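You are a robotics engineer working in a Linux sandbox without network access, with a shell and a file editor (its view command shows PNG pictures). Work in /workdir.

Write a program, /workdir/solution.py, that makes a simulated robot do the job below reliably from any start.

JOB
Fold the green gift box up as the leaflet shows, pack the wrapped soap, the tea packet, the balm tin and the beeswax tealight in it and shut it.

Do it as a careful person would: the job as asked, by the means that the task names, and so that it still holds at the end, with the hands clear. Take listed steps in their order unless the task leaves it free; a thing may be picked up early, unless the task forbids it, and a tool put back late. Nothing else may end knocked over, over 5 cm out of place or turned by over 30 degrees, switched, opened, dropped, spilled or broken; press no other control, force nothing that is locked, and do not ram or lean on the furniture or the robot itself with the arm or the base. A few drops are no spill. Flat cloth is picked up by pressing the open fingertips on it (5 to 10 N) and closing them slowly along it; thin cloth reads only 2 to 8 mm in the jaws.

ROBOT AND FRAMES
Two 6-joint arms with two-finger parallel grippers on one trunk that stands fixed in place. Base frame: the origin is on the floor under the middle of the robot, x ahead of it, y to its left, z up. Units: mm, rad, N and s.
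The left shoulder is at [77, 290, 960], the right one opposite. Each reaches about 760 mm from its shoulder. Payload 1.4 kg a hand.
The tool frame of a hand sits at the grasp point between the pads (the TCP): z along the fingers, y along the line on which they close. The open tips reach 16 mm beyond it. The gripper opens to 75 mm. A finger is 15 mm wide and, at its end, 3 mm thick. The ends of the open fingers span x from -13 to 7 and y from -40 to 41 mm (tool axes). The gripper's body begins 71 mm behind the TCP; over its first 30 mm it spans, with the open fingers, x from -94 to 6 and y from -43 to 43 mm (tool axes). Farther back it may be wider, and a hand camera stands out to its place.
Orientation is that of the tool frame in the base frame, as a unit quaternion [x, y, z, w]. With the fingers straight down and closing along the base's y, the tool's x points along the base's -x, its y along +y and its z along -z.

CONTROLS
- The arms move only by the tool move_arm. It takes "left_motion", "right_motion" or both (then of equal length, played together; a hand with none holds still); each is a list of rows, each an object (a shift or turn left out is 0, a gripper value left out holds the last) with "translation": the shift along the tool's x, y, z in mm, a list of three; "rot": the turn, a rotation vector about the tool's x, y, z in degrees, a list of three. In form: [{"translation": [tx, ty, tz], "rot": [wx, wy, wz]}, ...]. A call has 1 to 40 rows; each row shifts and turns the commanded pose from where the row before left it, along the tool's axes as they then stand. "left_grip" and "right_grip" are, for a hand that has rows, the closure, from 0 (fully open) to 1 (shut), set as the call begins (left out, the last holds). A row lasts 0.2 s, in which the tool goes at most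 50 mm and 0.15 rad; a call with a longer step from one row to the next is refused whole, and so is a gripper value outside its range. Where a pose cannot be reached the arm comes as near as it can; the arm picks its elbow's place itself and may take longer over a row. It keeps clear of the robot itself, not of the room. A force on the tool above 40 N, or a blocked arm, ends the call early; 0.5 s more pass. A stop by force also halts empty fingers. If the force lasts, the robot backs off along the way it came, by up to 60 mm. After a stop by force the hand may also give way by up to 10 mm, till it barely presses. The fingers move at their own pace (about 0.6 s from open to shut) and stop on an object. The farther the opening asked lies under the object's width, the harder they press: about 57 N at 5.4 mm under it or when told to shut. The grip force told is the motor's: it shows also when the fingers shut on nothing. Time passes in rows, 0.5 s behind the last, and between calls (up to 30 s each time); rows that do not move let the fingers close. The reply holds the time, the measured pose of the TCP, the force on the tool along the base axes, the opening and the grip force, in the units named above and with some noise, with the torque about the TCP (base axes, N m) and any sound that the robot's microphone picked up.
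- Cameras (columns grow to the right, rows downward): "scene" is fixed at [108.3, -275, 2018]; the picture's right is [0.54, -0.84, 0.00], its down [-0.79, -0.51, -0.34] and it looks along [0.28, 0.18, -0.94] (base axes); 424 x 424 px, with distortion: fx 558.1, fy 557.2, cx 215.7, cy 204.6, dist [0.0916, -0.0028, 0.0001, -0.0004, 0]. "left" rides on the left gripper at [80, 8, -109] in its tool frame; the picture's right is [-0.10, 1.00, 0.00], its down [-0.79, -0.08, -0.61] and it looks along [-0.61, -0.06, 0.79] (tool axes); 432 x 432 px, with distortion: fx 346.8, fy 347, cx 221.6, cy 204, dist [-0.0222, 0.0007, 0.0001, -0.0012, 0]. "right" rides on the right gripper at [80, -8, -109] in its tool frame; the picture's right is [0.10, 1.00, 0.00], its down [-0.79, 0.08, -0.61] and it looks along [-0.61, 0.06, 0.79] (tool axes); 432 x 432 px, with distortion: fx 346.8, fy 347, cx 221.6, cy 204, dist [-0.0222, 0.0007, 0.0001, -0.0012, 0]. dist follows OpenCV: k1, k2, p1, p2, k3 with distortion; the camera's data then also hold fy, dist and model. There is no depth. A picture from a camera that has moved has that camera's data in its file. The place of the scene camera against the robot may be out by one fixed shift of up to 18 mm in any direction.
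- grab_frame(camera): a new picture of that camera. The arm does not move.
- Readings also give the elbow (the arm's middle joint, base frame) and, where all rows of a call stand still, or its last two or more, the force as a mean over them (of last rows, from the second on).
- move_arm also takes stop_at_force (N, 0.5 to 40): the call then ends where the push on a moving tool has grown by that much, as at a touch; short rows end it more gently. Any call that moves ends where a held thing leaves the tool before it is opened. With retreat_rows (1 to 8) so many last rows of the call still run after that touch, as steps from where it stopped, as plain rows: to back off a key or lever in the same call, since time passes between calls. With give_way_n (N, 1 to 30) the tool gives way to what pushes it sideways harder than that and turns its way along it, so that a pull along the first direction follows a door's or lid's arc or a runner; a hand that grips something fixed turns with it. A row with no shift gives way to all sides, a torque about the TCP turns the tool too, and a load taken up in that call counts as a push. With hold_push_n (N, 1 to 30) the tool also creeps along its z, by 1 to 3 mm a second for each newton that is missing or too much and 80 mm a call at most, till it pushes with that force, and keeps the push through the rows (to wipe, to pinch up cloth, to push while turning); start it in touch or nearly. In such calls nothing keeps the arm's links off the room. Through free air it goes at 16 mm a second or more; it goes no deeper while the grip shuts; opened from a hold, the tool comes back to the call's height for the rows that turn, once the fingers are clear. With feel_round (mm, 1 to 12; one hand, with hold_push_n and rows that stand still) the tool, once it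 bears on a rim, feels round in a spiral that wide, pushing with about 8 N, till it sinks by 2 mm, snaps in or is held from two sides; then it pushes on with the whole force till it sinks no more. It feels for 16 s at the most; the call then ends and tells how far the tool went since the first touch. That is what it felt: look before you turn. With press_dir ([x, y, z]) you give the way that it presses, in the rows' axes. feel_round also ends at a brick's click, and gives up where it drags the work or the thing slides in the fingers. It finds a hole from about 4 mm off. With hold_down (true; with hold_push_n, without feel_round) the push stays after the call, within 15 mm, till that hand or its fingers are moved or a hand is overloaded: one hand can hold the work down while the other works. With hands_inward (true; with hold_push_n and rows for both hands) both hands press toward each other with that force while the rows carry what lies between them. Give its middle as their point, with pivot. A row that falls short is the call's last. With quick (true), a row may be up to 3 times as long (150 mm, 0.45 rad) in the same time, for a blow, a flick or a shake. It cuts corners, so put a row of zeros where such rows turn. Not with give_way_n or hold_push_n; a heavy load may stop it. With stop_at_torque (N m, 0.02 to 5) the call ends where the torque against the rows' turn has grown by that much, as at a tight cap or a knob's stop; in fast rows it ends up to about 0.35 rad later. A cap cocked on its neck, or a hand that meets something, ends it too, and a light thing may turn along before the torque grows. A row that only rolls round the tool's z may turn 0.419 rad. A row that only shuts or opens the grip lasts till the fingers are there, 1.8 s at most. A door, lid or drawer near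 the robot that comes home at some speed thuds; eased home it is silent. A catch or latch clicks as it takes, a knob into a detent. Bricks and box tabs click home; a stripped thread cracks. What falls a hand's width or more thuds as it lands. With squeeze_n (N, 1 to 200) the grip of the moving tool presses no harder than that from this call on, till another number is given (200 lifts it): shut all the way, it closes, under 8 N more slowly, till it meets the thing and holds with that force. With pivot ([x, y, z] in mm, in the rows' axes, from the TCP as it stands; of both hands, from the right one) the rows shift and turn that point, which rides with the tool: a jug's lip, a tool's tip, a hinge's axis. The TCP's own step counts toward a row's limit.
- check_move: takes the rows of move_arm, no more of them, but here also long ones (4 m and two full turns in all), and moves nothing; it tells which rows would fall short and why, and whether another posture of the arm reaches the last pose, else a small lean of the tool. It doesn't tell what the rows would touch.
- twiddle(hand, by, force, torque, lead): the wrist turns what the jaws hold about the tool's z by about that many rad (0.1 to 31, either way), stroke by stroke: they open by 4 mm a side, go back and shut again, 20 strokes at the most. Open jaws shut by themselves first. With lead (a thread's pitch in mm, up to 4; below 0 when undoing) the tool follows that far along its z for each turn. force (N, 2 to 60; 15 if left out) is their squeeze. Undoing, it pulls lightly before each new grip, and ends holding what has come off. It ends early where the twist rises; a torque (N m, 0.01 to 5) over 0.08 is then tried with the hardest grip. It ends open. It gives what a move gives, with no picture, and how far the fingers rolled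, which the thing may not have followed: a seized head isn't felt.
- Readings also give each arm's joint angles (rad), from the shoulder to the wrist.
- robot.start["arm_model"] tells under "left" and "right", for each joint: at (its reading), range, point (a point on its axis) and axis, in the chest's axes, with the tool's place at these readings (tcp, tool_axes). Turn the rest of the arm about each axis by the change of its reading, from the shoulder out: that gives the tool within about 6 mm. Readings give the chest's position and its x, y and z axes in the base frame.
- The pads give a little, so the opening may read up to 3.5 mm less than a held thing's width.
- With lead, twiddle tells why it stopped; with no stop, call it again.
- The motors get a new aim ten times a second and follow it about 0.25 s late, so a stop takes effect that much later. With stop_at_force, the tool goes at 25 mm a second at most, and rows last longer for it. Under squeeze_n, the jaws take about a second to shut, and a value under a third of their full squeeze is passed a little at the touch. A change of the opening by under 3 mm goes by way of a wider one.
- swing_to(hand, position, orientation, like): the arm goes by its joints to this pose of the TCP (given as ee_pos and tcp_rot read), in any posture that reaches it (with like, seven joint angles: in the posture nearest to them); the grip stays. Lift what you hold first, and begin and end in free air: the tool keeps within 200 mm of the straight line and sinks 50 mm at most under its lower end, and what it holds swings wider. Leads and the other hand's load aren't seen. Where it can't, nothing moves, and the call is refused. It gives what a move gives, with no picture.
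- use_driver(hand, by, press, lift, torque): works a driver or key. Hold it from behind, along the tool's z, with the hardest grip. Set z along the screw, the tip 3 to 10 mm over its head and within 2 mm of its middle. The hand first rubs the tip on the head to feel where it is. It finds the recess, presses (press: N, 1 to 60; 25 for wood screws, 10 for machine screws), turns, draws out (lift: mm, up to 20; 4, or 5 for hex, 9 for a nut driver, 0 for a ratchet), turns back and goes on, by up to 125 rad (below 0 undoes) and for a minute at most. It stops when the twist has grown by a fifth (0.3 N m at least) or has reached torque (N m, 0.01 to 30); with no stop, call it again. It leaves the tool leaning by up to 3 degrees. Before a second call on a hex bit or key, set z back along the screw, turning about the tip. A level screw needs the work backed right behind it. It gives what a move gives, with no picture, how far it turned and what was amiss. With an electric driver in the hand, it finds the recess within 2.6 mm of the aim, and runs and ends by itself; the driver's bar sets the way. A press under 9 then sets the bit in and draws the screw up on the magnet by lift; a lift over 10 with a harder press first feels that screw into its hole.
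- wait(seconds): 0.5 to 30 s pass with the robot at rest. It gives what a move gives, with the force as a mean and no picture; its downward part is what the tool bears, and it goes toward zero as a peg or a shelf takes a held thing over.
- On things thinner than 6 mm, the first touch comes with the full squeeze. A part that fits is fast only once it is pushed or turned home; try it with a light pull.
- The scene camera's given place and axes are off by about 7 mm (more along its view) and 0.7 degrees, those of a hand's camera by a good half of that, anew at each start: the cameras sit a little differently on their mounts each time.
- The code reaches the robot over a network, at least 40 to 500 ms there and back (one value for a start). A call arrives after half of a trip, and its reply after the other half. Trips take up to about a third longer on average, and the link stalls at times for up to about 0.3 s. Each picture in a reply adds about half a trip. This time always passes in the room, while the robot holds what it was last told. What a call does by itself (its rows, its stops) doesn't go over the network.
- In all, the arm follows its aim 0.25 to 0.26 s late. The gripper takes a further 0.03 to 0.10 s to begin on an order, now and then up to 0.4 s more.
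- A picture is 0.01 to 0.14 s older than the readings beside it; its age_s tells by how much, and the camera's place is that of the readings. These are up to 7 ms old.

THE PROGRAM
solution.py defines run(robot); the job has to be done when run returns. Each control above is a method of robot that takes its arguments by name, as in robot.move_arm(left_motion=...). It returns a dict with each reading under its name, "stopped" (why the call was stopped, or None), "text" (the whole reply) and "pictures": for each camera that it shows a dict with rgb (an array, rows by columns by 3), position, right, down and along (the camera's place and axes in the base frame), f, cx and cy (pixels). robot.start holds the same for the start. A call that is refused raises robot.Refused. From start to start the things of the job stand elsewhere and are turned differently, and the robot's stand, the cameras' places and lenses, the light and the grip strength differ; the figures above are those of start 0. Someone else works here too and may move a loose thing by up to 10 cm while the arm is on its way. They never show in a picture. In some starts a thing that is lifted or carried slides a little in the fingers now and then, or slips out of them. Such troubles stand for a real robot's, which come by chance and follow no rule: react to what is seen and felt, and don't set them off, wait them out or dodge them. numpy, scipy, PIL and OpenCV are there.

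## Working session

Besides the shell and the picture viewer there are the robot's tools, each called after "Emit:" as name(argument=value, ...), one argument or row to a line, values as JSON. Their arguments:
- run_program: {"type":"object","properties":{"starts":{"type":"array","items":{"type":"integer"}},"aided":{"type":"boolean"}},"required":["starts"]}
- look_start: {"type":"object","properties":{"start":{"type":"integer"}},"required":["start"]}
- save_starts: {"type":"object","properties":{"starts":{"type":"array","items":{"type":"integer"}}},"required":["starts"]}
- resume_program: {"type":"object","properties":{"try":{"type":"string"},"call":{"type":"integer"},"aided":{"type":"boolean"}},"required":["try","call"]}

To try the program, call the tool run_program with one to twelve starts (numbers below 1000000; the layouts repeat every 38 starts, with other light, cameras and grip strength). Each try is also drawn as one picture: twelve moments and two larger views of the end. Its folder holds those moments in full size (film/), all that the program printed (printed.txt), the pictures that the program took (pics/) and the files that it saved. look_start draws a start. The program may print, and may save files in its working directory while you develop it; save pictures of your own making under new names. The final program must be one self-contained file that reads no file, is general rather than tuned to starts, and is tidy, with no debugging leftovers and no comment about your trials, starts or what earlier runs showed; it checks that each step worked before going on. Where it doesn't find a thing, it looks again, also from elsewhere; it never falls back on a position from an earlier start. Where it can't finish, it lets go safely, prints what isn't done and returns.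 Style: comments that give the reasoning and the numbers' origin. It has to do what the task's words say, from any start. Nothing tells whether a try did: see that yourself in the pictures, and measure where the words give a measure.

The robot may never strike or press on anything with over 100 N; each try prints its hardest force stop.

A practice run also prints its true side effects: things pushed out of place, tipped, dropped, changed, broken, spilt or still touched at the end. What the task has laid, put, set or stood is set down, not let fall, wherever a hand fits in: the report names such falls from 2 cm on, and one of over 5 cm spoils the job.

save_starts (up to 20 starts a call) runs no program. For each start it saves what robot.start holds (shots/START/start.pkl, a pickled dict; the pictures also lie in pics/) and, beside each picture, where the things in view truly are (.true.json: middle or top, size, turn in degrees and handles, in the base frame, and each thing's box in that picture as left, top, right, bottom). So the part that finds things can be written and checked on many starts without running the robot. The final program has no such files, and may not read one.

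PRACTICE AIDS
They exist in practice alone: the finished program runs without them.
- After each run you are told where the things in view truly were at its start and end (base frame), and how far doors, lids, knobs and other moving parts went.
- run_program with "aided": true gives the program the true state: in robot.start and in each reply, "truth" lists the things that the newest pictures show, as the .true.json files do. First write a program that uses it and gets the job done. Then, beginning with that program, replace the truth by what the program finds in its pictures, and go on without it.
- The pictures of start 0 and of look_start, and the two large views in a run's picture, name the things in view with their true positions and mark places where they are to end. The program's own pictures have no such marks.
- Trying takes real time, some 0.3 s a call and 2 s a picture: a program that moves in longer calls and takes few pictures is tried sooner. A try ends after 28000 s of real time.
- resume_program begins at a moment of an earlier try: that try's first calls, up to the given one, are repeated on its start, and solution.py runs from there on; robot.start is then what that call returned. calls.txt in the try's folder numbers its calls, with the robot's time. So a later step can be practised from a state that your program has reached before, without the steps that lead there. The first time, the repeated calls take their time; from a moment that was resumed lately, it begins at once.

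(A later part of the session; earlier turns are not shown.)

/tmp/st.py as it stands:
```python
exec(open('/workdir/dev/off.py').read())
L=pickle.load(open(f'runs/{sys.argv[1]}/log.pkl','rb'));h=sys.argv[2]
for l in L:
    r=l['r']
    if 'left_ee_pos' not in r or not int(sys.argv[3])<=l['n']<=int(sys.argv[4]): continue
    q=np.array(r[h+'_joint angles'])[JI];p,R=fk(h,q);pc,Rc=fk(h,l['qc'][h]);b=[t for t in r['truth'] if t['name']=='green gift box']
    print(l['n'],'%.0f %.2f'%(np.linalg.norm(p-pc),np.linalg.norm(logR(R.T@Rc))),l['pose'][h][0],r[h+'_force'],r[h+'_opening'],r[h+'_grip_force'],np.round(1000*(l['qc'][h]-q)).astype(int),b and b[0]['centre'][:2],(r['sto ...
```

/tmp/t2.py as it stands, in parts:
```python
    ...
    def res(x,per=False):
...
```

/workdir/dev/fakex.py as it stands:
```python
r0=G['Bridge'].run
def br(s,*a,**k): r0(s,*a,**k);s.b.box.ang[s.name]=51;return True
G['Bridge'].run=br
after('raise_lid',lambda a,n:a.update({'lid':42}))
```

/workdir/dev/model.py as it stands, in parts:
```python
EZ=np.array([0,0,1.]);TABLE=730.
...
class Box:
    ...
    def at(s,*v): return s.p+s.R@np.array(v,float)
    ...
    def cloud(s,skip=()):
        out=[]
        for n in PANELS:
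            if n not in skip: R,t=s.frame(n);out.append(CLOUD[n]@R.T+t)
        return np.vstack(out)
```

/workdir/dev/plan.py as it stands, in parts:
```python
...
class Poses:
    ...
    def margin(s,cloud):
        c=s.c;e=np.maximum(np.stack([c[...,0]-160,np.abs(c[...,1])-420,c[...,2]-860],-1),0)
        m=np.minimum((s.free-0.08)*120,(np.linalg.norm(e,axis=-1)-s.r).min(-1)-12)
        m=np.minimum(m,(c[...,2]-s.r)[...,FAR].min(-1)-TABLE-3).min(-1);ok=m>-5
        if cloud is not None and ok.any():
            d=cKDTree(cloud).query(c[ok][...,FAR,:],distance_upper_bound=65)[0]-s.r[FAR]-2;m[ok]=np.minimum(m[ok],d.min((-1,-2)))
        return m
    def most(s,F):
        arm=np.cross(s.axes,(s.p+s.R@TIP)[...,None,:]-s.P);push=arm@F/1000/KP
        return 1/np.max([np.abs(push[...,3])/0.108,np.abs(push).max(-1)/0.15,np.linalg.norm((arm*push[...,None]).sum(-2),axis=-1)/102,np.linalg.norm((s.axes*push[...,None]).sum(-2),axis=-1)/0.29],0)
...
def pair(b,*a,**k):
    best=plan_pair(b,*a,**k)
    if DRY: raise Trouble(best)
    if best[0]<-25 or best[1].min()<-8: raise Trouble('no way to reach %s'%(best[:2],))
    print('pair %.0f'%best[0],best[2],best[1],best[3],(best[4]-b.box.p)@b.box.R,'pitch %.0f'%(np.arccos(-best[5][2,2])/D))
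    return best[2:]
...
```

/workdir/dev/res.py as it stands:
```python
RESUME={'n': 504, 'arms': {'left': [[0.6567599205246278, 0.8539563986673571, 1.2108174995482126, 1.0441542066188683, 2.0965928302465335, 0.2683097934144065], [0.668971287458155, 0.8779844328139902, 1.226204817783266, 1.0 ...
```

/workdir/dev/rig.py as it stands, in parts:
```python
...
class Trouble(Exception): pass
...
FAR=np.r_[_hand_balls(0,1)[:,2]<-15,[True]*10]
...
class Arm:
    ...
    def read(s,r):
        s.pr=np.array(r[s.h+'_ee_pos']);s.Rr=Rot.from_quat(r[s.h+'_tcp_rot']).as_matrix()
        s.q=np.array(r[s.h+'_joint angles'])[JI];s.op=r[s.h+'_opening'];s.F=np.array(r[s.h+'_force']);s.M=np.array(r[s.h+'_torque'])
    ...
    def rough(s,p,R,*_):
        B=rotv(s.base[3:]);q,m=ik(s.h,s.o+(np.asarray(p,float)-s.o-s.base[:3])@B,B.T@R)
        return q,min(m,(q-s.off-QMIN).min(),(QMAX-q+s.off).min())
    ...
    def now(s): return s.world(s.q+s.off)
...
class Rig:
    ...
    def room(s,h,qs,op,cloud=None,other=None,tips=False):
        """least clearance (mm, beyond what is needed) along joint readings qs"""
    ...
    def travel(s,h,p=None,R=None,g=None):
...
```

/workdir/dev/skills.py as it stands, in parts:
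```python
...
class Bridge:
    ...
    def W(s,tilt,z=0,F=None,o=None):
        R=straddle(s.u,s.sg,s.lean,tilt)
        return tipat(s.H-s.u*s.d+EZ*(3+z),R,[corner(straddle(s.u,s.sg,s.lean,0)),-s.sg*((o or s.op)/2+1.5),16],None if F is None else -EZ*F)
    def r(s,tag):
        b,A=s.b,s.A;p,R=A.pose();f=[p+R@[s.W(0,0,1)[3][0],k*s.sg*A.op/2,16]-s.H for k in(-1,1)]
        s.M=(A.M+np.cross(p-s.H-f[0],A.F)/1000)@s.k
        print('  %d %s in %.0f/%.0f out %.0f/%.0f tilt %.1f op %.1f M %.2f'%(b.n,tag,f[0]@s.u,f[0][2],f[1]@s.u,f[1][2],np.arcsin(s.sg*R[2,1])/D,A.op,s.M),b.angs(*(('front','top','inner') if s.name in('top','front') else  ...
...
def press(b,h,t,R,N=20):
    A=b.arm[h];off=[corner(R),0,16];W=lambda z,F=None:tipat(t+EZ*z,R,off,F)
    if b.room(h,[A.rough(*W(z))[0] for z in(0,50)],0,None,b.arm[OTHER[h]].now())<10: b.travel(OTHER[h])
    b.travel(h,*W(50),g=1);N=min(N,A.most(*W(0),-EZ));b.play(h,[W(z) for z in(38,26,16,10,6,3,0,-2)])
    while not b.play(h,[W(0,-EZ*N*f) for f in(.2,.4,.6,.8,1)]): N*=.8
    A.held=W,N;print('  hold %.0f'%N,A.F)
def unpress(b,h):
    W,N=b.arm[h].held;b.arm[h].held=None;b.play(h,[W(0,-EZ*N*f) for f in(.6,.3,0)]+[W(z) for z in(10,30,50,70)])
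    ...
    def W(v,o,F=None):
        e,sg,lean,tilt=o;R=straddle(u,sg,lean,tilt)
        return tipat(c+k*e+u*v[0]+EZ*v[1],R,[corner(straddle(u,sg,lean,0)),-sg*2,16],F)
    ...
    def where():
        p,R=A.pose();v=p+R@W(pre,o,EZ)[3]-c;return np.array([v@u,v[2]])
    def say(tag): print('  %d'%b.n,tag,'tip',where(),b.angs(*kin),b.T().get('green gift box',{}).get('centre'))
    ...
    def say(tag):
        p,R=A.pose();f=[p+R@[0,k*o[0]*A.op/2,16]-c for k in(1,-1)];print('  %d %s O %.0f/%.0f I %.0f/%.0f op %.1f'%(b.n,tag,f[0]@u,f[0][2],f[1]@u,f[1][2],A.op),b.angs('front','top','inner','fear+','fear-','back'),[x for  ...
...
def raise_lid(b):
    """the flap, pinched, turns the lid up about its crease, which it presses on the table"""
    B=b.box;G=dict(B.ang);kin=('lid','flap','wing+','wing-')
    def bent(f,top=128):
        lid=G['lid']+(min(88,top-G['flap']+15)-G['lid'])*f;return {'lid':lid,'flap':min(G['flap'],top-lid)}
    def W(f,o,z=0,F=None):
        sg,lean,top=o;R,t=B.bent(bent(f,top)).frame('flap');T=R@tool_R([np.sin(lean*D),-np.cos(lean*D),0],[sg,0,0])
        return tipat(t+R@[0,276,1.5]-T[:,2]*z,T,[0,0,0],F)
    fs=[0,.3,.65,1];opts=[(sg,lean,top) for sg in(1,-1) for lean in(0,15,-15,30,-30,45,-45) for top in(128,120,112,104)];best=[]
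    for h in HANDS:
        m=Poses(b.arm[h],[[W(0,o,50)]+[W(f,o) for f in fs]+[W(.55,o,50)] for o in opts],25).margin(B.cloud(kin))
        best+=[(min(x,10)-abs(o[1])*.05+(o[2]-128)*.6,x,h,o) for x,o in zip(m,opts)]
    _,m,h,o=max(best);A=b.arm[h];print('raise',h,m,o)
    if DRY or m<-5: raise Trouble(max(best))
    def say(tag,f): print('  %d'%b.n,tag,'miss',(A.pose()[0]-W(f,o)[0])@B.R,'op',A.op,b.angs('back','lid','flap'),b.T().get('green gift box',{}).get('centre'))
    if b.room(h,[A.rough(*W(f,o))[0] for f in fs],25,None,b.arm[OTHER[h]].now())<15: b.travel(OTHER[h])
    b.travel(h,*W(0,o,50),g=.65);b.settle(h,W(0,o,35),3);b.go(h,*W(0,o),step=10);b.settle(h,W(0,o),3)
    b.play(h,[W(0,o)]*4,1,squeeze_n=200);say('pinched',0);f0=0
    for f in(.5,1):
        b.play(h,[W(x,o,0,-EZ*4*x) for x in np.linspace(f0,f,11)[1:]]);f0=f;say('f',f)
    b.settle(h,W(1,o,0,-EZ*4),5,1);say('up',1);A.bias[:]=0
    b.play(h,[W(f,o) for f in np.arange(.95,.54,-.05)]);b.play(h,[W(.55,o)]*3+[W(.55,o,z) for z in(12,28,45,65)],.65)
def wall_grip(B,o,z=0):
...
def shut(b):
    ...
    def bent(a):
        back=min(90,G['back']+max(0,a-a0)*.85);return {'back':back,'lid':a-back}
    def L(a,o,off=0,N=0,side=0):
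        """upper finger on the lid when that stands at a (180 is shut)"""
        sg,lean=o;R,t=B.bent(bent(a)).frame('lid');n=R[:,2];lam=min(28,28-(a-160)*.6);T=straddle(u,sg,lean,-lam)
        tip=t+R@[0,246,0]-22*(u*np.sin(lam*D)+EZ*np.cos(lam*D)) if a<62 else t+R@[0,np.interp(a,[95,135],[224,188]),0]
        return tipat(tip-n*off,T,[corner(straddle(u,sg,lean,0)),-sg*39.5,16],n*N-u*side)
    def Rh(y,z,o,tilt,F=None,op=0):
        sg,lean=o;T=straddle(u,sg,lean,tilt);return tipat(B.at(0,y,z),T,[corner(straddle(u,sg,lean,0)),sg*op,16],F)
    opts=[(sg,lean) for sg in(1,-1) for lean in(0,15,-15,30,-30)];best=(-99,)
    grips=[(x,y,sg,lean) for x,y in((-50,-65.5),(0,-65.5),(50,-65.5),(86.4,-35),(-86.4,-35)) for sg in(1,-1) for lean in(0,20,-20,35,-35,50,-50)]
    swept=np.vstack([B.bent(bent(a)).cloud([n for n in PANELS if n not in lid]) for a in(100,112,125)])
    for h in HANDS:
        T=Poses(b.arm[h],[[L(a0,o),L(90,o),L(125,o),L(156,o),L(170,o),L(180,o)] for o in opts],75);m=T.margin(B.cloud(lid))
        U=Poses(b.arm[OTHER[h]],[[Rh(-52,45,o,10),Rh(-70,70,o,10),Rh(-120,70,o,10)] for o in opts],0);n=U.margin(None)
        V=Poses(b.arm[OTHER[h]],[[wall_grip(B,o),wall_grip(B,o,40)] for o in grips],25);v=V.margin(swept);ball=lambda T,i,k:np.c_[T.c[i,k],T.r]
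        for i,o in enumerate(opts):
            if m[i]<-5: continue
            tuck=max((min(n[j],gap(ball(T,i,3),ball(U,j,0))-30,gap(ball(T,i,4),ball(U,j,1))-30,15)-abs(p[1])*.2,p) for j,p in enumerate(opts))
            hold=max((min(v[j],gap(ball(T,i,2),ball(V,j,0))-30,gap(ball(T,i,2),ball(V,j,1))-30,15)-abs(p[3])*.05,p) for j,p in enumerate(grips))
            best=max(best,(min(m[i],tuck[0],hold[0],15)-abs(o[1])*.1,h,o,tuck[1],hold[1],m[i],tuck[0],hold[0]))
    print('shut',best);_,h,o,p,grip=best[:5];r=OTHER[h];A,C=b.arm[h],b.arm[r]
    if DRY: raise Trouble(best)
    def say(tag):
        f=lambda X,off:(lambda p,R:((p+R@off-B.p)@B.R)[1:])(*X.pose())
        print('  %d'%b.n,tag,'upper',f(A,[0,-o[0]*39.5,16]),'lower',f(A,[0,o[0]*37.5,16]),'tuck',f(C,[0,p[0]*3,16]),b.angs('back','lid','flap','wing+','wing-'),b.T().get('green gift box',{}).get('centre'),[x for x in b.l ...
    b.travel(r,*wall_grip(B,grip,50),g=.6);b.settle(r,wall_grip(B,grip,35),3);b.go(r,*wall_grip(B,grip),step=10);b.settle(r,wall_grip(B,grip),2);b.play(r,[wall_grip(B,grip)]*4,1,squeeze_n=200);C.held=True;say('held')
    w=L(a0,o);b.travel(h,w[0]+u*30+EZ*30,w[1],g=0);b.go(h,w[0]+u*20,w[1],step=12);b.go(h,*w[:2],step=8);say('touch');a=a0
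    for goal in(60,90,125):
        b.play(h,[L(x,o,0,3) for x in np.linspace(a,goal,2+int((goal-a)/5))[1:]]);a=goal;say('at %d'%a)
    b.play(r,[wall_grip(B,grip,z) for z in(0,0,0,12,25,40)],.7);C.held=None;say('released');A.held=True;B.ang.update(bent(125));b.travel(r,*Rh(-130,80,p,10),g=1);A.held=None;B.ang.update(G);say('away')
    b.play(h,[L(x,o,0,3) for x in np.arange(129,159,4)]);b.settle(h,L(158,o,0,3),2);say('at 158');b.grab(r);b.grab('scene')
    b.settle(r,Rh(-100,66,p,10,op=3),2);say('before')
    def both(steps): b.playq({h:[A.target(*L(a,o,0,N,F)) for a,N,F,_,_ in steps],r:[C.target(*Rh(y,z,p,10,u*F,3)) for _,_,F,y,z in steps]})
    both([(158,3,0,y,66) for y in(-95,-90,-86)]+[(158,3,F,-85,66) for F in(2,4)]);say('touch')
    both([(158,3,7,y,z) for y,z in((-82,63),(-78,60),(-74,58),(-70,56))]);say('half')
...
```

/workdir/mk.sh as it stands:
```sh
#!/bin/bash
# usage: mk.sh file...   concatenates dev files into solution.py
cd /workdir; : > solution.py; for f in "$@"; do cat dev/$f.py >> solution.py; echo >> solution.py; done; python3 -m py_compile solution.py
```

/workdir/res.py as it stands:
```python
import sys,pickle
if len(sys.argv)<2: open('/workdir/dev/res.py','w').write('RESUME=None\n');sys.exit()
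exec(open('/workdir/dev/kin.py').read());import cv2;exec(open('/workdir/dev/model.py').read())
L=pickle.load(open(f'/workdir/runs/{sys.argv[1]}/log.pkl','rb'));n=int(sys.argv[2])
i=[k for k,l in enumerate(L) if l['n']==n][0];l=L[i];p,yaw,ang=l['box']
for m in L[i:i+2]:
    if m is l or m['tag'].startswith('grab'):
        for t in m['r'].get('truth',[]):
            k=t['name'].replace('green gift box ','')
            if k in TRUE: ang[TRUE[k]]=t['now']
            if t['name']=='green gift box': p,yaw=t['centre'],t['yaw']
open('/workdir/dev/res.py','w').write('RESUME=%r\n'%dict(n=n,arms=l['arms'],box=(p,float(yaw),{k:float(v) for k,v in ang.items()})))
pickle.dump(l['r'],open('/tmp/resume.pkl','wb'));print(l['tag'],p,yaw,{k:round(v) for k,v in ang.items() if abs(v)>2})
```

Emit:
resume_program(
  try="043_start19",
  call=504,
  aided=true,
)

```text
start 19: the program ran to its end; ended at 1016 s after 28 calls; force stops 0; side effects: none; picture: runs/045_start19/film.png
truly, at the start (base frame, mm): green gift box middle [396.0, -121.0, 731.0], turned 9.0 degrees; wrapped soap middle [287.0, 224.0, 739.0], turned -91.0 degrees; green gift box inside top [395.0, -120.0, 733.0], turned 9.0 degrees; tea packet middle [340.0, 333.0, 739.0], turned -2.0 degrees; balm tin middle [415.0, 407.0, 739.0], turned -110.0 degrees; beeswax tealight middle [462.0, 180.0, 738.0], turned -125.0 degrees; green gift box left back ear middle [272.0, -47.0, 731.0], turned to 0.0 degrees (shut 90.0, open 0.0); green gift box left lid wing middle [268.0, 46.0, 731.0], turned to 0.0 degrees (shut 90.0, open 0.0); green gift box lid flap middle [354.0, 142.0, 731.0], turned to 0.0 degrees (shut 90.0, open 0.0); green gift box back wall middle [381.0, -29.0, 731.0],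 turned to -0.0 degrees (shut 90.0, open 0.0); green gift box lid middle [367.0, 59.0, 731.0], turned to -0.0 degrees (shut 90.0, open 0.0); green gift box left side middle [286.0, -139.0, 731.0], turned to 0.0 degrees (shut 90.0, open 0.0); green gift box right lid wing middle [466.0, 77.0, 731.0], turned to 0.0 degrees (shut 90.0, open 0.0); green gift box left front ear middle [301.0, -232.0, 731.0], turned to -0.0 degrees (shut 90.0, open 0.0); green gift box right back ear middle [491.0, -12.0, 731.0], turned to 0.0 degrees (shut 90.0, open 0.0); mould tube middle [302.0, 520.0, 772.0], turned -90.0 degrees
truly, at the end (base frame, mm): green gift box middle [328.0, -228.0, 732.0], turned -18.0 degrees; wrapped soap middle [287.0, 224.0, 739.0], turned -91.0 degrees; green gift box inside top [329.0, -226.0, 733.0], turned -18.0 degrees; tea packet middle [340.0, 333.0, 739.0], turned -2.0 degrees; beeswax tealight middle [462.0, 180.0, 738.0], turned -125.0 degrees; green gift box left lid wing middle [308.0, -26.0, 750.0], turned to 93.3 degrees (shut 90.0, open 0.0); green gift box lid flap middle [408.0, 18.0, 748.0], turned to 54.4 degrees (shut 90.0, open 0.0); green gift box lid middle [384.0, -54.0, 731.0], turned to 0.3 degrees (shut 90.0, open 0.0); green gift box wall top middle [308.0, -291.0, 781.0], turned to 85.5 degrees (shut 90.0, open 0.0); green gift box right lid wing middle [461.0, -76.0, 750.0], turned to 96.4 degrees (shut 90.0, open 0.0); green gift box front wall middle [307.0, -294.0, 756.0], turned to 89.4 degrees (shut 90.0, open 0.0); green gift box inner wall middle [309.0, -287.0, 757.0], turned to 93.6 degrees (shut 90.0, open 0.0); green gift box left back ear middle [293.0, -141.0, 756.0], turned to 76.4 degrees (shut 90.0, open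 0.0); green gift box back wall middle [357.0, -138.0, 732.0], turned to -0.4 degrees (shut 90.0, open 0.0); green gift box right back ear middle [406.0, -181.0, 757.0], turned to 84.7 degrees (shut 90.0, open 0.0); green gift box left side middle [246.0, -201.0, 756.0], turned to 90.0 degrees (shut 90.0, open 0.0)
truly, parts that move: green gift box left back ear turns from 90 (shut) to 0 (open) degrees: 0 at the start, 0 to 76.5 on the way, 76.4 at the end; green gift box left lid wing turns from 90 (shut) to 0 (open) degrees: 0 at the start, 0 to 93.3 on the way, 93.3 at the end; green gift box lid flap turns from 90 (shut) to 0 (open) degrees: 0 at the start, 0 to 100.5 on the way, 54.4 at the end; green gift box back wall turns from 90 (shut) to 0 (open) degrees: -0 at the start, -0.4 to 3.9 on the way, -0.4 at the end; green gift box lid turns from 90 (shut) to 0 (open) degrees: -0 at the start, -0 to 5.3 on the way, 0.3 at the end; green gift box left side turns from 90 (shut) to 0 (open) degrees: 0 at the start, 0 to 90 on the way, 90 at the end; green gift box right lid wing turns from 90 (shut) to 0 (open) degrees: 0 at the start, 0 to 96.4 on the way, 96.4 at the end; green gift box left front ear turns from 90 (shut) to 0 (open) degrees: -0 at the start, -0 to -0 on the way, -0 at the end
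sync left [ 0.5  0.4  1.5 12.8 -1.3  0.4]
sync right [ 1.3 -0.   1.   0.9 -1.4  0.3]
507 box [ 361. -152.] -18.0 0 front 89 top 85 inner 94 flap 53 side+ 89 fear+ 90 bear+ 85 wing+ 96 side- 90 fear- 90 bear- 76 wing- 93
raise left 13.957187097288738 (-1, 45, 128)
  514 pinched miss [ 1.7 -0.8  0.2] op 2.2 back 0.1 lid 0.1 flap 52.3 [361.0, -153.0, 732.0]
  515 f miss [-6.1 -5.1 -8.1] op 2.2 back 2.5 lid 3.5 flap 78.0 [336.0, -178.0, 747.0]
  516 f miss [ -6.3  -7.3 -17.8] op 2.2 back 3.8 lid 5.3 flap 100.5 [309.0, -257.0, 752.0]
  517 up miss [ -4.8  -7.1 -10.4] op 2.2 back 3.8 lid 5.1 flap 99.9 [314.0, -253.0, 753.0]
520 box [ 343. -190.] -18.0 0 front 89 top 86 inner 94 flap 54 side+ 89 fear+ 90 bear+ 85 wing+ 96 side- 90 fear- 90 bear- 76 wing- 93
raise left 14.029360527677454 (-1, 45, 128)
  526 pinched miss [-0.4  1.  -0.8] op 1.9 back -0.2 lid 0.2 flap 52.8 [344.0, -190.0, 732.0]
  527 f miss [-5.4 -1.8 -7.8] op 1.9 back 2.5 lid 3.5 flap 79.1 [323.0, -214.0, 747.0]
  528 f miss [ -4.8  -3.7 -19.1] op 1.9 back 3.5 lid 5.0 flap 100.2 [296.0, -291.0, 749.0]
  529 up miss [-2.1 -0.5 -5.7] op 1.9 back 3.7 lid 4.9 flap 99.0 [306.0, -287.0, 753.0]
532 box [ 328. -228.] -18.0 0 front 89 top 86 inner 94 flap 54 side+ 89 fear+ 90 bear+ 85 wing+ 96 side- 90 fear- 90 bear- 76 wing- 93
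TROUBLE failed
```

```bash
cd /workdir; python3 - <<'E'
s=open('dev/skills.py').read()
old=s[s.index("    fs=[0,.3,.65,1];opts=[(sg,lean,top)"):s.index("    def say(tag,f): print('  %d'%b.n,tag,'miss'")]
new='''    fs=[0,.3,.65,1];work=[(abs(lean)*.05-(top-128)*.6,[W(0,o,50)]+[W(f,o) for f in fs]+[W(.55,o,50)],o) for sg in(1,-1) for lean in(0,15,-15,30,-30,45,-45) for top in(128,120,112,104) for o in[(sg,lean,top)]]
    h,o,t,R=pair(b,work,25,[(12,B.at(x,y,3)) for x in(-30,0,30) for y in(-25,-10,10)],B.cloud(kin),np.vstack([B.bent(bent(f)).cloud() for f in fs]));A=b.arm[h]
'''
s=s.replace(old,new)
s=s.replace("    if b.room(h,[A.rough(*W(f,o))[0] for f in fs],25,None,b.arm[OTHER[h]].now())<15: b.travel(OTHER[h])\n    b.travel(h,*W(0,o,50),g=.65)","    press(b,OTHER[h],t,R);b.travel(h,*W(0,o,50),g=.65)")
s=s.replace("[W(.55,o,z) for z in(12,28,45,65)],.65)","[W(.55,o,z) for z in(12,28,45,65)],.65);unpress(b,OTHER[h])")
s=s.replace("W(x,o,0,-EZ*4*x)","W(x,o,0,-EZ*x)").replace("W(1,o,0,-EZ*4),5,1","W(1,o,0,-EZ),5,1")
open('dev/skills.py','w').write(s)
E
./mk.sh kin cam cal0 res model rig plan skills f1; python3 /tmp/fake.py 19 | grep -v "^  [0-9]"
```

```text
sync left [-1.6 -0.1  0.8 -0.1 -1.3 -1.6]
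sync right [ 1.   0.7 -0.5  1.7  0.6  1. ]
pair 3 left [20.3 15.1 23.7] (-1, 30, 112) [-30. -10.   3.] pitch 10
  hold 20 [2.1 0.  1. ]
shut (np.float64(-6.621671346202191), 'left', (1, -15), (1, 0), (-50, -65.5, 1, 35), np.float64(24.000475424088393), np.float64(-5.121671346202191), np.float64(1.2983054769163402))
travel right tight -2
calls 31 cpu 2
```

Emit:
resume_program(
  try="043_start19",
  call=504,
  aided=true,
)

```text
start 19: the program ran to its end; ended at 1028 s after 33 calls; force stops 0; side effects: none; picture: runs/046_start19/film.png
truly, at the start (base frame, mm): green gift box middle [396.0, -121.0, 731.0], turned 9.0 degrees; wrapped soap middle [287.0, 224.0, 739.0], turned -91.0 degrees; green gift box inside top [395.0, -120.0, 733.0], turned 9.0 degrees; tea packet middle [340.0, 333.0, 739.0], turned -2.0 degrees; balm tin middle [415.0, 407.0, 739.0], turned -110.0 degrees; beeswax tealight middle [462.0, 180.0, 738.0], turned -125.0 degrees; green gift box left back ear middle [272.0, -47.0, 731.0], turned to 0.0 degrees (shut 90.0, open 0.0); green gift box left lid wing middle [268.0, 46.0, 731.0], turned to 0.0 degrees (shut 90.0, open 0.0); green gift box lid flap middle [354.0, 142.0, 731.0], turned to 0.0 degrees (shut 90.0, open 0.0); green gift box back wall middle [381.0, -29.0, 731.0], turned to -0.0 degrees (shut 90.0, open 0.0); green gift box lid middle [367.0, 59.0, 731.0], turned to -0.0 degrees (shut 90.0, open 0.0); green gift box left side middle [286.0, -139.0, 731.0], turned to 0.0 degrees (shut 90.0, open 0.0); green gift box right lid wing middle [466.0, 77.0, 731.0], turned to 0.0 degrees (shut 90.0, open 0.0); green gift box left front ear middle [301.0, -232.0, 731.0], turned to -0.0 degrees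 (shut 90.0, open 0.0); green gift box right back ear middle [491.0, -12.0, 731.0], turned to 0.0 degrees (shut 90.0, open 0.0); mould tube middle [302.0, 520.0, 772.0], turned -90.0 degrees
truly, at the end (base frame, mm): green gift box middle [361.0, -151.0, 731.0], turned -17.0 degrees; wrapped soap middle [287.0, 224.0, 739.0], turned -91.0 degrees; green gift box inside top [362.0, -149.0, 733.0], turned -17.0 degrees; tea packet middle [340.0, 333.0, 739.0], turned -2.0 degrees; balm tin middle [415.0, 407.0, 739.0], turned -110.0 degrees; beeswax tealight middle [462.0, 180.0, 738.0], turned -125.0 degrees; green gift box wall top middle [342.0, -214.0, 781.0], turned to 85.6 degrees (shut 90.0, open 0.0); green gift box inner wall middle [343.0, -210.0, 757.0], turned to 93.6 degrees (shut 90.0, open 0.0); green gift box front wall middle [341.0, -217.0, 756.0], turned to 89.4 degrees (shut 90.0, open 0.0); green gift box lid flap middle [430.0, 74.0, 810.0], turned to 53.0 degrees (shut 90.0, open 0.0); green gift box right side middle [444.0, -177.0, 756.0], turned to 88.9 degrees (shut 90.0, open 0.0); green gift box left side middle [278.0, -125.0, 756.0], turned to 89.0 degrees (shut 90.0, open 0.0); green gift box right back ear middle [438.0, -103.0, 756.0], turned to 84.7 degrees (shut 90.0, open 0.0); green gift box left back ear middle [325.0, -65.0, 756.0], turned to 77.0 degrees (shut 90.0, open 0.0); green gift box left lid wing middle [334.0, 35.0, 779.0], turned to 93.3 degrees (shut 90.0, open 0.0); green gift box back wall middle [389.0, -61.0, 732.0], turned to 0.9 degrees (shut 90.0, open 0.0)
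truly, parts that move: green gift box left back ear turns from 90 (shut) to 0 (open) degrees: 0 at the start, 0 to 77 on the way, 77 at the end; green gift box left lid wing turns from 90 (shut) to 0 (open) degrees: 0 at the start, 0 to 93.3 on the way, 93.3 at the end; green gift box lid flap turns from 90 (shut) to 0 (open) degrees: 0 at the start, 0 to 61.9 on the way, 53 at the end; green gift box back wall turns from 90 (shut) to 0 (open) degrees: -0 at the start, -0 to 14.2 on the way, 0.9 at the end; green gift box lid turns from 90 (shut) to 0 (open) degrees: -0 at the start, -0.1 to 61.5 on the way, 35.2 at the end; green gift box left side turns from 90 (shut) to 0 (open) degrees: 0 at the start, 0 to 90.1 on the way, 89 at the end; green gift box right lid wing turns from 90 (shut) to 0 (open) degrees: 0 at the start, 0 to 96.4 on the way, 96.4 at the end; green gift box left front ear turns from 90 (shut) to 0 (open) degrees: -0 at the start, -0 to -0 on the way, -0 at the end
sync left [ 0.5  0.4  1.5 12.8 -1.3  0.4]
sync right [ 1.3 -0.   1.   0.9 -1.4  0.3]
507 box [ 361. -152.] -18.0 0 front 89 top 85 inner 94 flap 53 side+ 89 fear+ 90 bear+ 85 wing+ 96 side- 90 fear- 90 bear- 76 wing- 93
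pair 3 left [20.3 15.1 23.7] (-1, 30, 112) [-30. -10.   3.] pitch 10
  hold 20 [ 2.8 -1.4 14.9]
  515 pinched miss [1.5 0.3 0.7] op 2.2 back 0.2 lid 0.7 flap 51.4 [361.0, -152.0, 731.0]
  516 f miss [ 0.9  8.8 -5.1] op 2.2 back 14.2 lid 14.6 flap 61.9 [361.0, -152.0, 731.0]
  517 f miss [ 1.1 15.2  1.8] op 2.2 back 10.1 lid 56.6 flap 47.5 [361.0, -151.0, 731.0]
  518 up miss [0.4 9.6 2.7] op 2.2 back 8.4 lid 60.8 flap 44.6 [361.0, -151.0, 731.0]
522 box [ 361. -151.] -17.0 0 front 89 top 86 inner 94 flap 53 side+ 89 fear+ 90 bear+ 85 wing+ 96 side- 89 fear- 90 bear- 77 wing- 93
pair 3 left [23.9 15.1 16.5] (-1, 30, 112) [  0. -10.   3.] pitch 10
  hold 20 [ 1.7  0.4 15.3]
  530 pinched miss [ 3.  -3.2  0.7] op 2.0 back 0.0 lid 3.4 flap 49.7 [361.0, -151.0, 731.0]
  531 f miss [ 3.5  1.3 -1.1] op 2.0 back 5.1 lid 32.4 flap 52.6 [361.0, -151.0, 731.0]
  532 f miss [3.  7.5 2.2] op 2.0 back 11.0 lid 60.8 flap 42.5 [361.0, -151.0, 731.0]
  533 up miss [3.  6.3 2.9] op 2.0 back 11.1 lid 61.5 flap 41.5 [361.0, -151.0, 731.0]
537 box [ 361. -151.] -17.0 0 front 89 top 86 inner 94 flap 53 side+ 89 fear+ 90 bear+ 85 wing+ 96 side- 89 fear- 90 bear- 77 wing- 93
TROUBLE failed
```

```bash
cd /workdir; python3 - <<'E'
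s=open('res.py').read()
s=s.replace("for m in L[i:i+2]:\n    if m is l or m['tag'].startswith('grab'):","for m in L[max(0,i-3):i+2]:\n    if m['n']<=n or m['tag'].startswith('grab'):")
s=s.replace("open('/workdir/dev/res.py','w').write('RESUME=%r","ang.update(eval(sys.argv[3]) if len(sys.argv)>3 else {})\nopen('/workdir/dev/res.py','w').write('RESUME=%r")
open('res.py','w').write(s)
E
python3 res.py 046_start19 536 "{'lid':35,'back':1}"; ./mk.sh kin cam cal0 res model rig plan skills f1; python3 /tmp/fake.py 19 | grep -v "^  [0-9]"
```

```text
move [361.0, -151.0, 731.0] -17.0 {'front': 89, 'top': 86, 'inner': 94, 'lid': 35, 'flap': 53, 'side+': 89, 'fear+': 90, 'bear+': 85, 'wing+': 96, 'side-': 89, 'fear-': 90, 'bear-': 77, 'wing-': 93}
sync left [-0.6 -1.   0.4 -0.6  0.   0.4]
sync right [-0.5 -0.1  1.5  0.3  0.9 -0.7]
shut (np.float64(-6.621671346202255), 'left', (1, -15), (1, 0), (86.4, -35, 1, 35), np.float64(24.000475424088364), np.float64(-5.121671346202255), np.float64(-2.539367197950174))
calls 20 cpu 1
```

Emit:
resume_program(
  try="046_start19",
  call=536,
  aided=true,
)

```text
start 19: the program ran to its end; ended at 1103 s after 44 calls; force stops 0; side effects: none; picture: runs/047_start19/film.png
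truly, at the start (base frame, mm): green gift box middle [396.0, -121.0, 731.0], turned 9.0 degrees; wrapped soap middle [287.0, 224.0, 739.0], turned -91.0 degrees; green gift box inside top [395.0, -120.0, 733.0], turned 9.0 degrees; tea packet middle [340.0, 333.0, 739.0], turned -2.0 degrees; balm tin middle [415.0, 407.0, 739.0], turned -110.0 degrees; beeswax tealight middle [462.0, 180.0, 738.0], turned -125.0 degrees; green gift box left back ear middle [272.0, -47.0, 731.0], turned to 0.0 degrees (shut 90.0, open 0.0); green gift box left lid wing middle [268.0, 46.0, 731.0], turned to 0.0 degrees (shut 90.0, open 0.0); green gift box lid flap middle [354.0, 142.0, 731.0], turned to 0.0 degrees (shut 90.0, open 0.0); green gift box back wall middle [381.0, -29.0, 731.0], turned to -0.0 degrees (shut 90.0, open 0.0); green gift box lid middle [367.0, 59.0, 731.0], turned to -0.0 degrees (shut 90.0, open 0.0); green gift box left side middle [286.0, -139.0, 731.0], turned to 0.0 degrees (shut 90.0, open 0.0); green gift box right lid wing middle [466.0, 77.0, 731.0], turned to 0.0 degrees (shut 90.0, open 0.0); green gift box left front ear middle [301.0, -232.0, 731.0], turned to -0.0 degrees (shut 90.0, open 0.0); green gift box right back ear middle [491.0, -12.0, 731.0], turned to 0.0 degrees (shut 90.0, open 0.0); mould tube middle [302.0, 520.0, 772.0], turned -90.0 degrees
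truly, at the end (base frame, mm): green gift box middle [268.0, -297.0, 731.0], turned -19.0 degrees; wrapped soap middle [287.0, 224.0, 739.0], turned -91.0 degrees; green gift box inside top [269.0, -295.0, 733.0], turned -19.0 degrees; tea packet middle [340.0, 333.0, 739.0], turned -2.0 degrees; balm tin middle [415.0, 407.0, 739.0], turned -110.0 degrees; beeswax tealight middle [462.0, 180.0, 738.0], turned -125.0 degrees; green gift box right back ear middle [346.0, -251.0, 756.0], turned to 84.4 degrees (shut 90.0, open 0.0); green gift box lid flap middle [345.0, -73.0, 809.0], turned to 52.3 degrees (shut 90.0, open 0.0); green gift box right side middle [350.0, -325.0, 756.0], turned to 90.4 degrees (shut 90.0, open 0.0); green gift box back wall middle [299.0, -208.0, 732.0], turned to 0.5 degrees (shut 90.0, open 0.0); green gift box left back ear middle [235.0, -209.0, 756.0], turned to 76.5 degrees (shut 90.0, open 0.0); green gift box right lid wing middle [399.0, -162.0, 778.0], turned to 96.2 degrees (shut 90.0, open 0.0); green gift box wall top middle [247.0, -359.0, 780.0], turned to 94.7 degrees (shut 90.0, open 0.0); green gift box lid middle [325.0, -131.0, 761.0], turned to 26.0 degrees (shut 90.0, open 0.0); green gift box inner wall middle [248.0, -356.0, 756.0], turned to 84.5 degrees (shut 90.0, open 0.0); green gift box front wall middle [246.0, -363.0, 756.0], turned to 89.5 degrees (shut 90.0, open 0.0)
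truly, parts that move: green gift box left back ear turns from 90 (shut) to 0 (open) degrees: 0 at the start, 0 to 77 on the way, 76.5 at the end; green gift box left lid wing turns from 90 (shut) to 0 (open) degrees: 0 at the start, 0 to 93.3 on the way, 93 at the end; green gift box lid flap turns from 90 (shut) to 0 (open) degrees: 0 at the start, 0 to 61.9 on the way, 52.3 at the end; green gift box back wall turns from 90 (shut) to 0 (open) degrees: -0 at the start, -0.1 to 14.2 on the way, 0.5 at the end; green gift box lid turns from 90 (shut) to 0 (open) degrees: -0 at the start, -0.1 to 62.3 on the way, 26 at the end; green gift box left side turns from 90 (shut) to 0 (open) degrees: 0 at the start, 0 to 90.1 on the way, 89.8 at the end; green gift box right lid wing turns from 90 (shut) to 0 (open) degrees: 0 at the start, 0 to 96.4 on the way, 96.2 at the end; green gift box left front ear turns from 90 (shut) to 0 (open) degrees: -0 at the start, -0 to -0 on the way, -0 at the end
ing+ 96.2 wing- 93.0 [368.0, -142.0, 761.0] []
  552 at 90 upper [ 96.5 148.6] lower [163.5 110.7] tuck [-2.4 54.9] back 9.3 lid 62.3 flap 51.6 wing+ 96.2 wing- 93.0 [364.0, -149.0, 750.0] []
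  553 at 125 upper [ 36.9 109.2] lower [105.2  73.6] tuck [-2.6 54.5] back 8.8 lid 58.8 flap 51.8 wing+ 96.2 wing- 93.0 [360.0, -192.0, 733.0] []
  554 released upper [ 33.7 109.1] lower [101.9  73.5] tuck [-50.   60.7] back 4.0 lid 36.6 flap 53.3 wing+ 96.2 wing- 93.0 [303.0, -230.0, 736.0] []
  555 away upper [ 33.5 108.7] lower [101.8  73.1] tuck [-130.2   86.5] back 3.9 lid 35.7 flap 53.1 wing+ 96.2 wing- 93.0 [300.0, -237.0, 734.0] []
  559 at 158 upper [ 3.1 76.9] lower [71.3 41.1] tuck [-130.5   86.5] back 1.8 lid 30.4 flap 53.0 wing+ 96.2 wing- 93.0 [283.0, -269.0, 731.0] []
  564 before upper [ 3.8 76.7] lower [71.9 40.7] tuck [-97.9  66.4] back 1.8 lid 30.2 flap 53.0 wing+ 96.2 wing- 93.0 [283.0, -270.0, 731.0] []
  565 touch upper [-2.7 83.6] lower [63.6 44.5] tuck [-68.6  69.8] back 2.0 lid 30.9 flap 53.0 wing+ 96.2 wing- 93.0 [280.0, -276.0, 732.0] []
  566 half upper [-17.4  91.3] lower [46.9 49. ] tuck [-35.1  67. ] back 2.2 lid 31.3 flap 53.0 wing+ 96.2 wing- 93.0 [272.0, -289.0, 732.0] []
  567 in upper [-18.8  91.4] lower [45.4 49. ] tuck [-17.2  66. ] back 2.2 lid 31.3 flap 52.9 wing+ 96.2 wing- 93.0 [272.0, -290.0, 732.0] []
  570 settled upper [-18.8  91.4] lower [45.4 49. ] tuck [-51.7  54.7] back 2.2 lid 31.3 flap 52.9 wing+ 96.2 wing- 93.0 [272.0, -290.0, 732.0] []
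  572 down upper [-15.9  51.1] lower [53.9 18.7] tuck [-50.8  44.6] back 0.0 lid 24.3 flap 53.3 wing+ 96.2 wing- 93.0 [268.0, -302.0, 732.0] []
  573 out upper [12.7 21.2] lower [87.5  2.9] tuck [-113.6   83.5] back -0.0 lid 15.6 flap 52.3 wing+ 96.2 wing- 93.0 [268.0, -297.0, 734.0] []
  574 shut upper [13.6 15.6] lower [89.5  3. ] tuck [-116.1   83.9] back -0.1 lid 15.6 flap 52.3 wing+ 96.2 wing- 93.0 [269.0, -296.0, 744.0] []
  576 lifted upper [ 7.9 63.9] lower [83.  46.9] tuck [-116.1   83.9] back -0.1 lid 20.2 flap 52.3 wing+ 96.2 wing- 93.0 [268.0, -297.0, 732.0] []
  577 clear upper [ -1.3 151.8] lower [ 73.  131.6] tuck [-116.4   83.6] back 0.5 lid 26.0 flap 52.3 wing+ 96.2 [268.0, -297.0, 731.0] []
  579 later upper [  2.5 153. ] lower [ 76.9 133.4] tuck [-117.7   83.6] back 0.5 lid 26.0 flap 52.3 wing+ 96.2 [268.0, -297.0, 731.0] []
580 box [ 268. -297.] -19.0 0 front 90 top 95 inner 84 lid 26 flap 52 side+ 90 fear+ 90 bear+ 84 wing+ 96 side- 89 fear- 90 bear- 76 wing- 93
```

```bash
cd /workdir; head -9 runs/047_start19/printed.txt | cut -c1-220; python3 /tmp/st.py 047_start19 right 542 555
```

```text
sync left [-1.2  0.1 -1.1  1.7 -0.2 -0.2]
sync right [ 1.5 -1.7  0.4 -1.5 -0.9  1.8]
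539 box [ 361. -151.] -17.0 0 front 89 top 86 inner 94 lid 35 flap 53 side+ 89 fear+ 90 bear+ 85 wing+ 96 side- 89 fear- 90 bear- 77 wing- 93
shut (np.float64(-6.621671346202255), 'left', (1, -15), (1, 0), (86.4, -35, 1, 35), np.float64(24.000475424088364), np.float64(-5.121671346202255), np.float64(-2.538415016059325))
547 STOPPED stopped in row 3 (right hand): the held thing left the tool; the commanded pose is now the measured one
  547 held upper [167.9 156.6] lower [244.7 162.8] tuck [-2. 52.] lid 23.6 flap 52.8 wing+ 96.2 wing- 93.0 [376.0, -139.0, 772.0] []
  550 touch upper [214.4  53.9] lower [282.4  17.7] tuck [-2.3 54.4] back -0.0 lid 18.8 flap 51.6 wing+ 96.2 wing- 93.0 [371.0, -138.0, 764.0] []
  551 at 60 upper [162.6 118.7] lower [229.3  80.4] tuck [-2.4 54.9] back 1.2 lid 40.0 flap 51.6 wing+ 96.2 wing- 93.0 [368.0, -142.0, 761.0] []
  552 at 90 upper [ 96.5 148.6] lower [163.5 110.7] tuck [-2.4 54.9] back 9.3 lid 62.3 flap 51.6 wing+ 96.2 wing- 93.0 [364.0, -149.0, 750.0] []
542 8 0.02 [ 427.72 -229.91  796.16] [-4.7, -0.2, 2.4] 29.8 0.1 [ 10  17 -19 -11 -18  10] [361.0, -151.0] 
543 30 0.08 [ 443.01 -205.39  793.44] [-4.7, -2.4, 12.9] 30.2 0.5 [ 13  55   3 -39  80  15] [374.0, -132.0] 
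544 56 0.17 [ 443.84 -204.1   793.7 ] [-3.2, -6.3, 19.2] 30.3 1.4 [ 19  78  34 -47 152  12] [375.0, -130.0] 
545 77 0.24 [ 443.72 -203.95  793.14] [-4.0, -8.2, 26.7] 30.3 1.7 [ 25 101  44 -45 223   6] [375.0, -130.0] 
546 94 0.32 [ 440.88 -203.57  789.73] [-4.3, -7.0, 31.5] 30.1 1.9 [ 30 119  48 -42 291 -24] [375.0, -130.0] 
547 112 0.40 [ 467.71 -198.44  794.29] [1.7, -0.8, 1.9] 0.0 36.5 [ 12 101  58 129 289 -17] [376.0, -139.0] stopped in row 3 (right hand): the held thing left the tool;
548 5 0.03 [ 462.38 -196.13  795.34] [2.4, -0.7, 1.5] 0.0 37.9 [  2   3   1 -30  16  -1] [372.0, -138.0] 
549 6 0.03 [ 461.99 -195.9   795.47] [3.1, -0.6, 0.8] 0.0 37.8 [  2   3   1 -32  18  -1] [372.0, -138.0] 
550 6 0.04 [ 461.76 -195.69  795.67] [2.2, -0.7, 2.1] 0.0 37.2 [  2   3   1 -33  20  -1] [371.0, -138.0] 
551 6 0.04 [ 461.41 -195.66  796.18] [2.4, -1.6, 0.7] 0.0 38.0 [  2   5   0 -35  20  -1] [368.0, -142.0] 
552 8 0.04 [ 460.19 -195.28  796.13] [2.1, -1.1, 0.5] 0.0 37.4 [  2   5   0 -42  23  -1] [364.0, -149.0] 
553 8 0.04 [ 459.94 -195.47  795.74] [2.5, -0.4, 0.3] 0.0 37.6 [  2   5   0 -44  21  -1] [360.0, -192.0] 
554 18 0.09 [ 413.8  -229.37  803.8 ] [-0.1, 0.9, -2.8] 22.1 0.1 [ -1 -20 -13 -50  17 -13] [303.0, -230.0] 
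555 6 0.06 [ 310.06 -277.42  831.75] [4.0, -1.5, -0.9] 0.2 41.4 [ 11 -26  39 -67  22 -12] [300.0, -237.0] 
```

View /workdir/runs/047_start19/film.png

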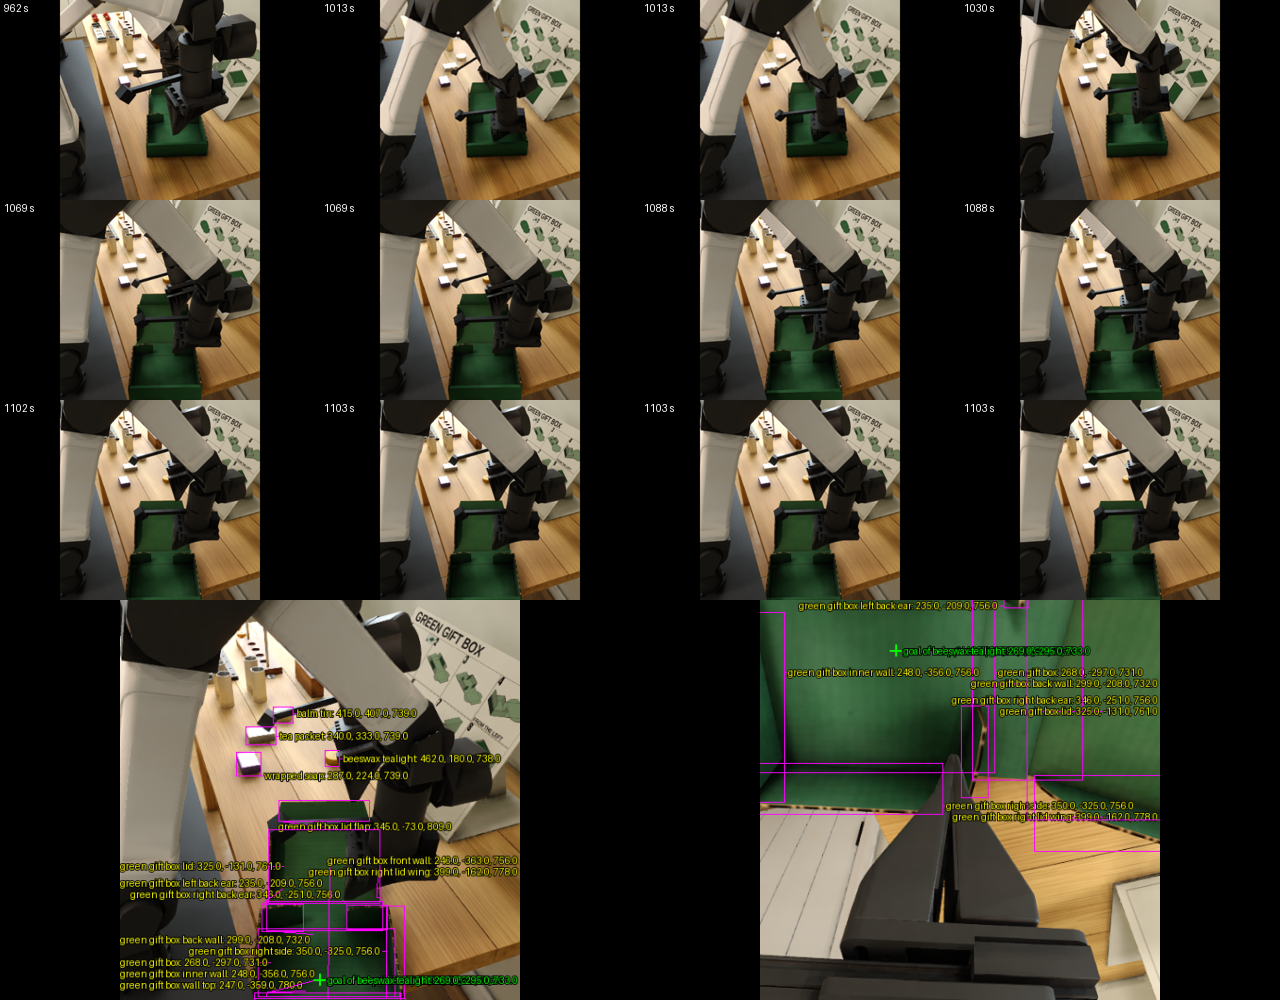

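```bash
cd /workdir; python3 - <<'E'
s=open('dev/plan.py').read()
s=s.replace("    def most(s,F):","""    def near(s,cloud):
        \"\"\"least room of the fingers' ends\"\"\"
        return (cKDTree(cloud).query(s.c[...,~FAR,:],distance_upper_bound=65)[0]-s.r[~FAR]).min((-1,-2))
    def most(s,F):""")
open('dev/plan.py','w').write(s)
s=open('dev/skills.py').read()
s=s.replace("v=V.margin(swept);","v=np.minimum(V.margin(swept),np.where([o[1]<-60 for o in grips],V.near(B.cloud(('front','top','inner','fear+','fear-'))),V.near(B.cloud(('side+','side-'))))-3);")
s=s.replace("((-50,-65.5),(0,-65.5),(50,-65.5),(86.4,-35),(-86.4,-35))","((-45,-65.5),(-20,-65.5),(20,-65.5),(45,-65.5),(86.4,-25),(-86.4,-25))")
s=s.replace("C.held=True;say('held')","C.held=True;say('held')\n    if not 1<C.op<10: raise Trouble('no hold')")
open('dev/skills.py','w').write(s)
E
./mk.sh kin cam cal0 res model rig plan skills f1; python3 /tmp/fake.py 19 | grep -v "^  [0-9]"
```

```text
sync left [-0.6 -1.   0.4 -0.6  0.   0.4]
sync right [-0.5 -0.1  1.5  0.3  0.9 -0.7]
shut (np.float64(-6.621671346202255), 'left', (1, -15), (1, 0), (-45, -65.5, 1, 35), np.float64(24.000475424088364), np.float64(-5.121671346202255), np.float64(-1.8131634912237509))
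TROUBLE no hold
calls 3 cpu 0
```

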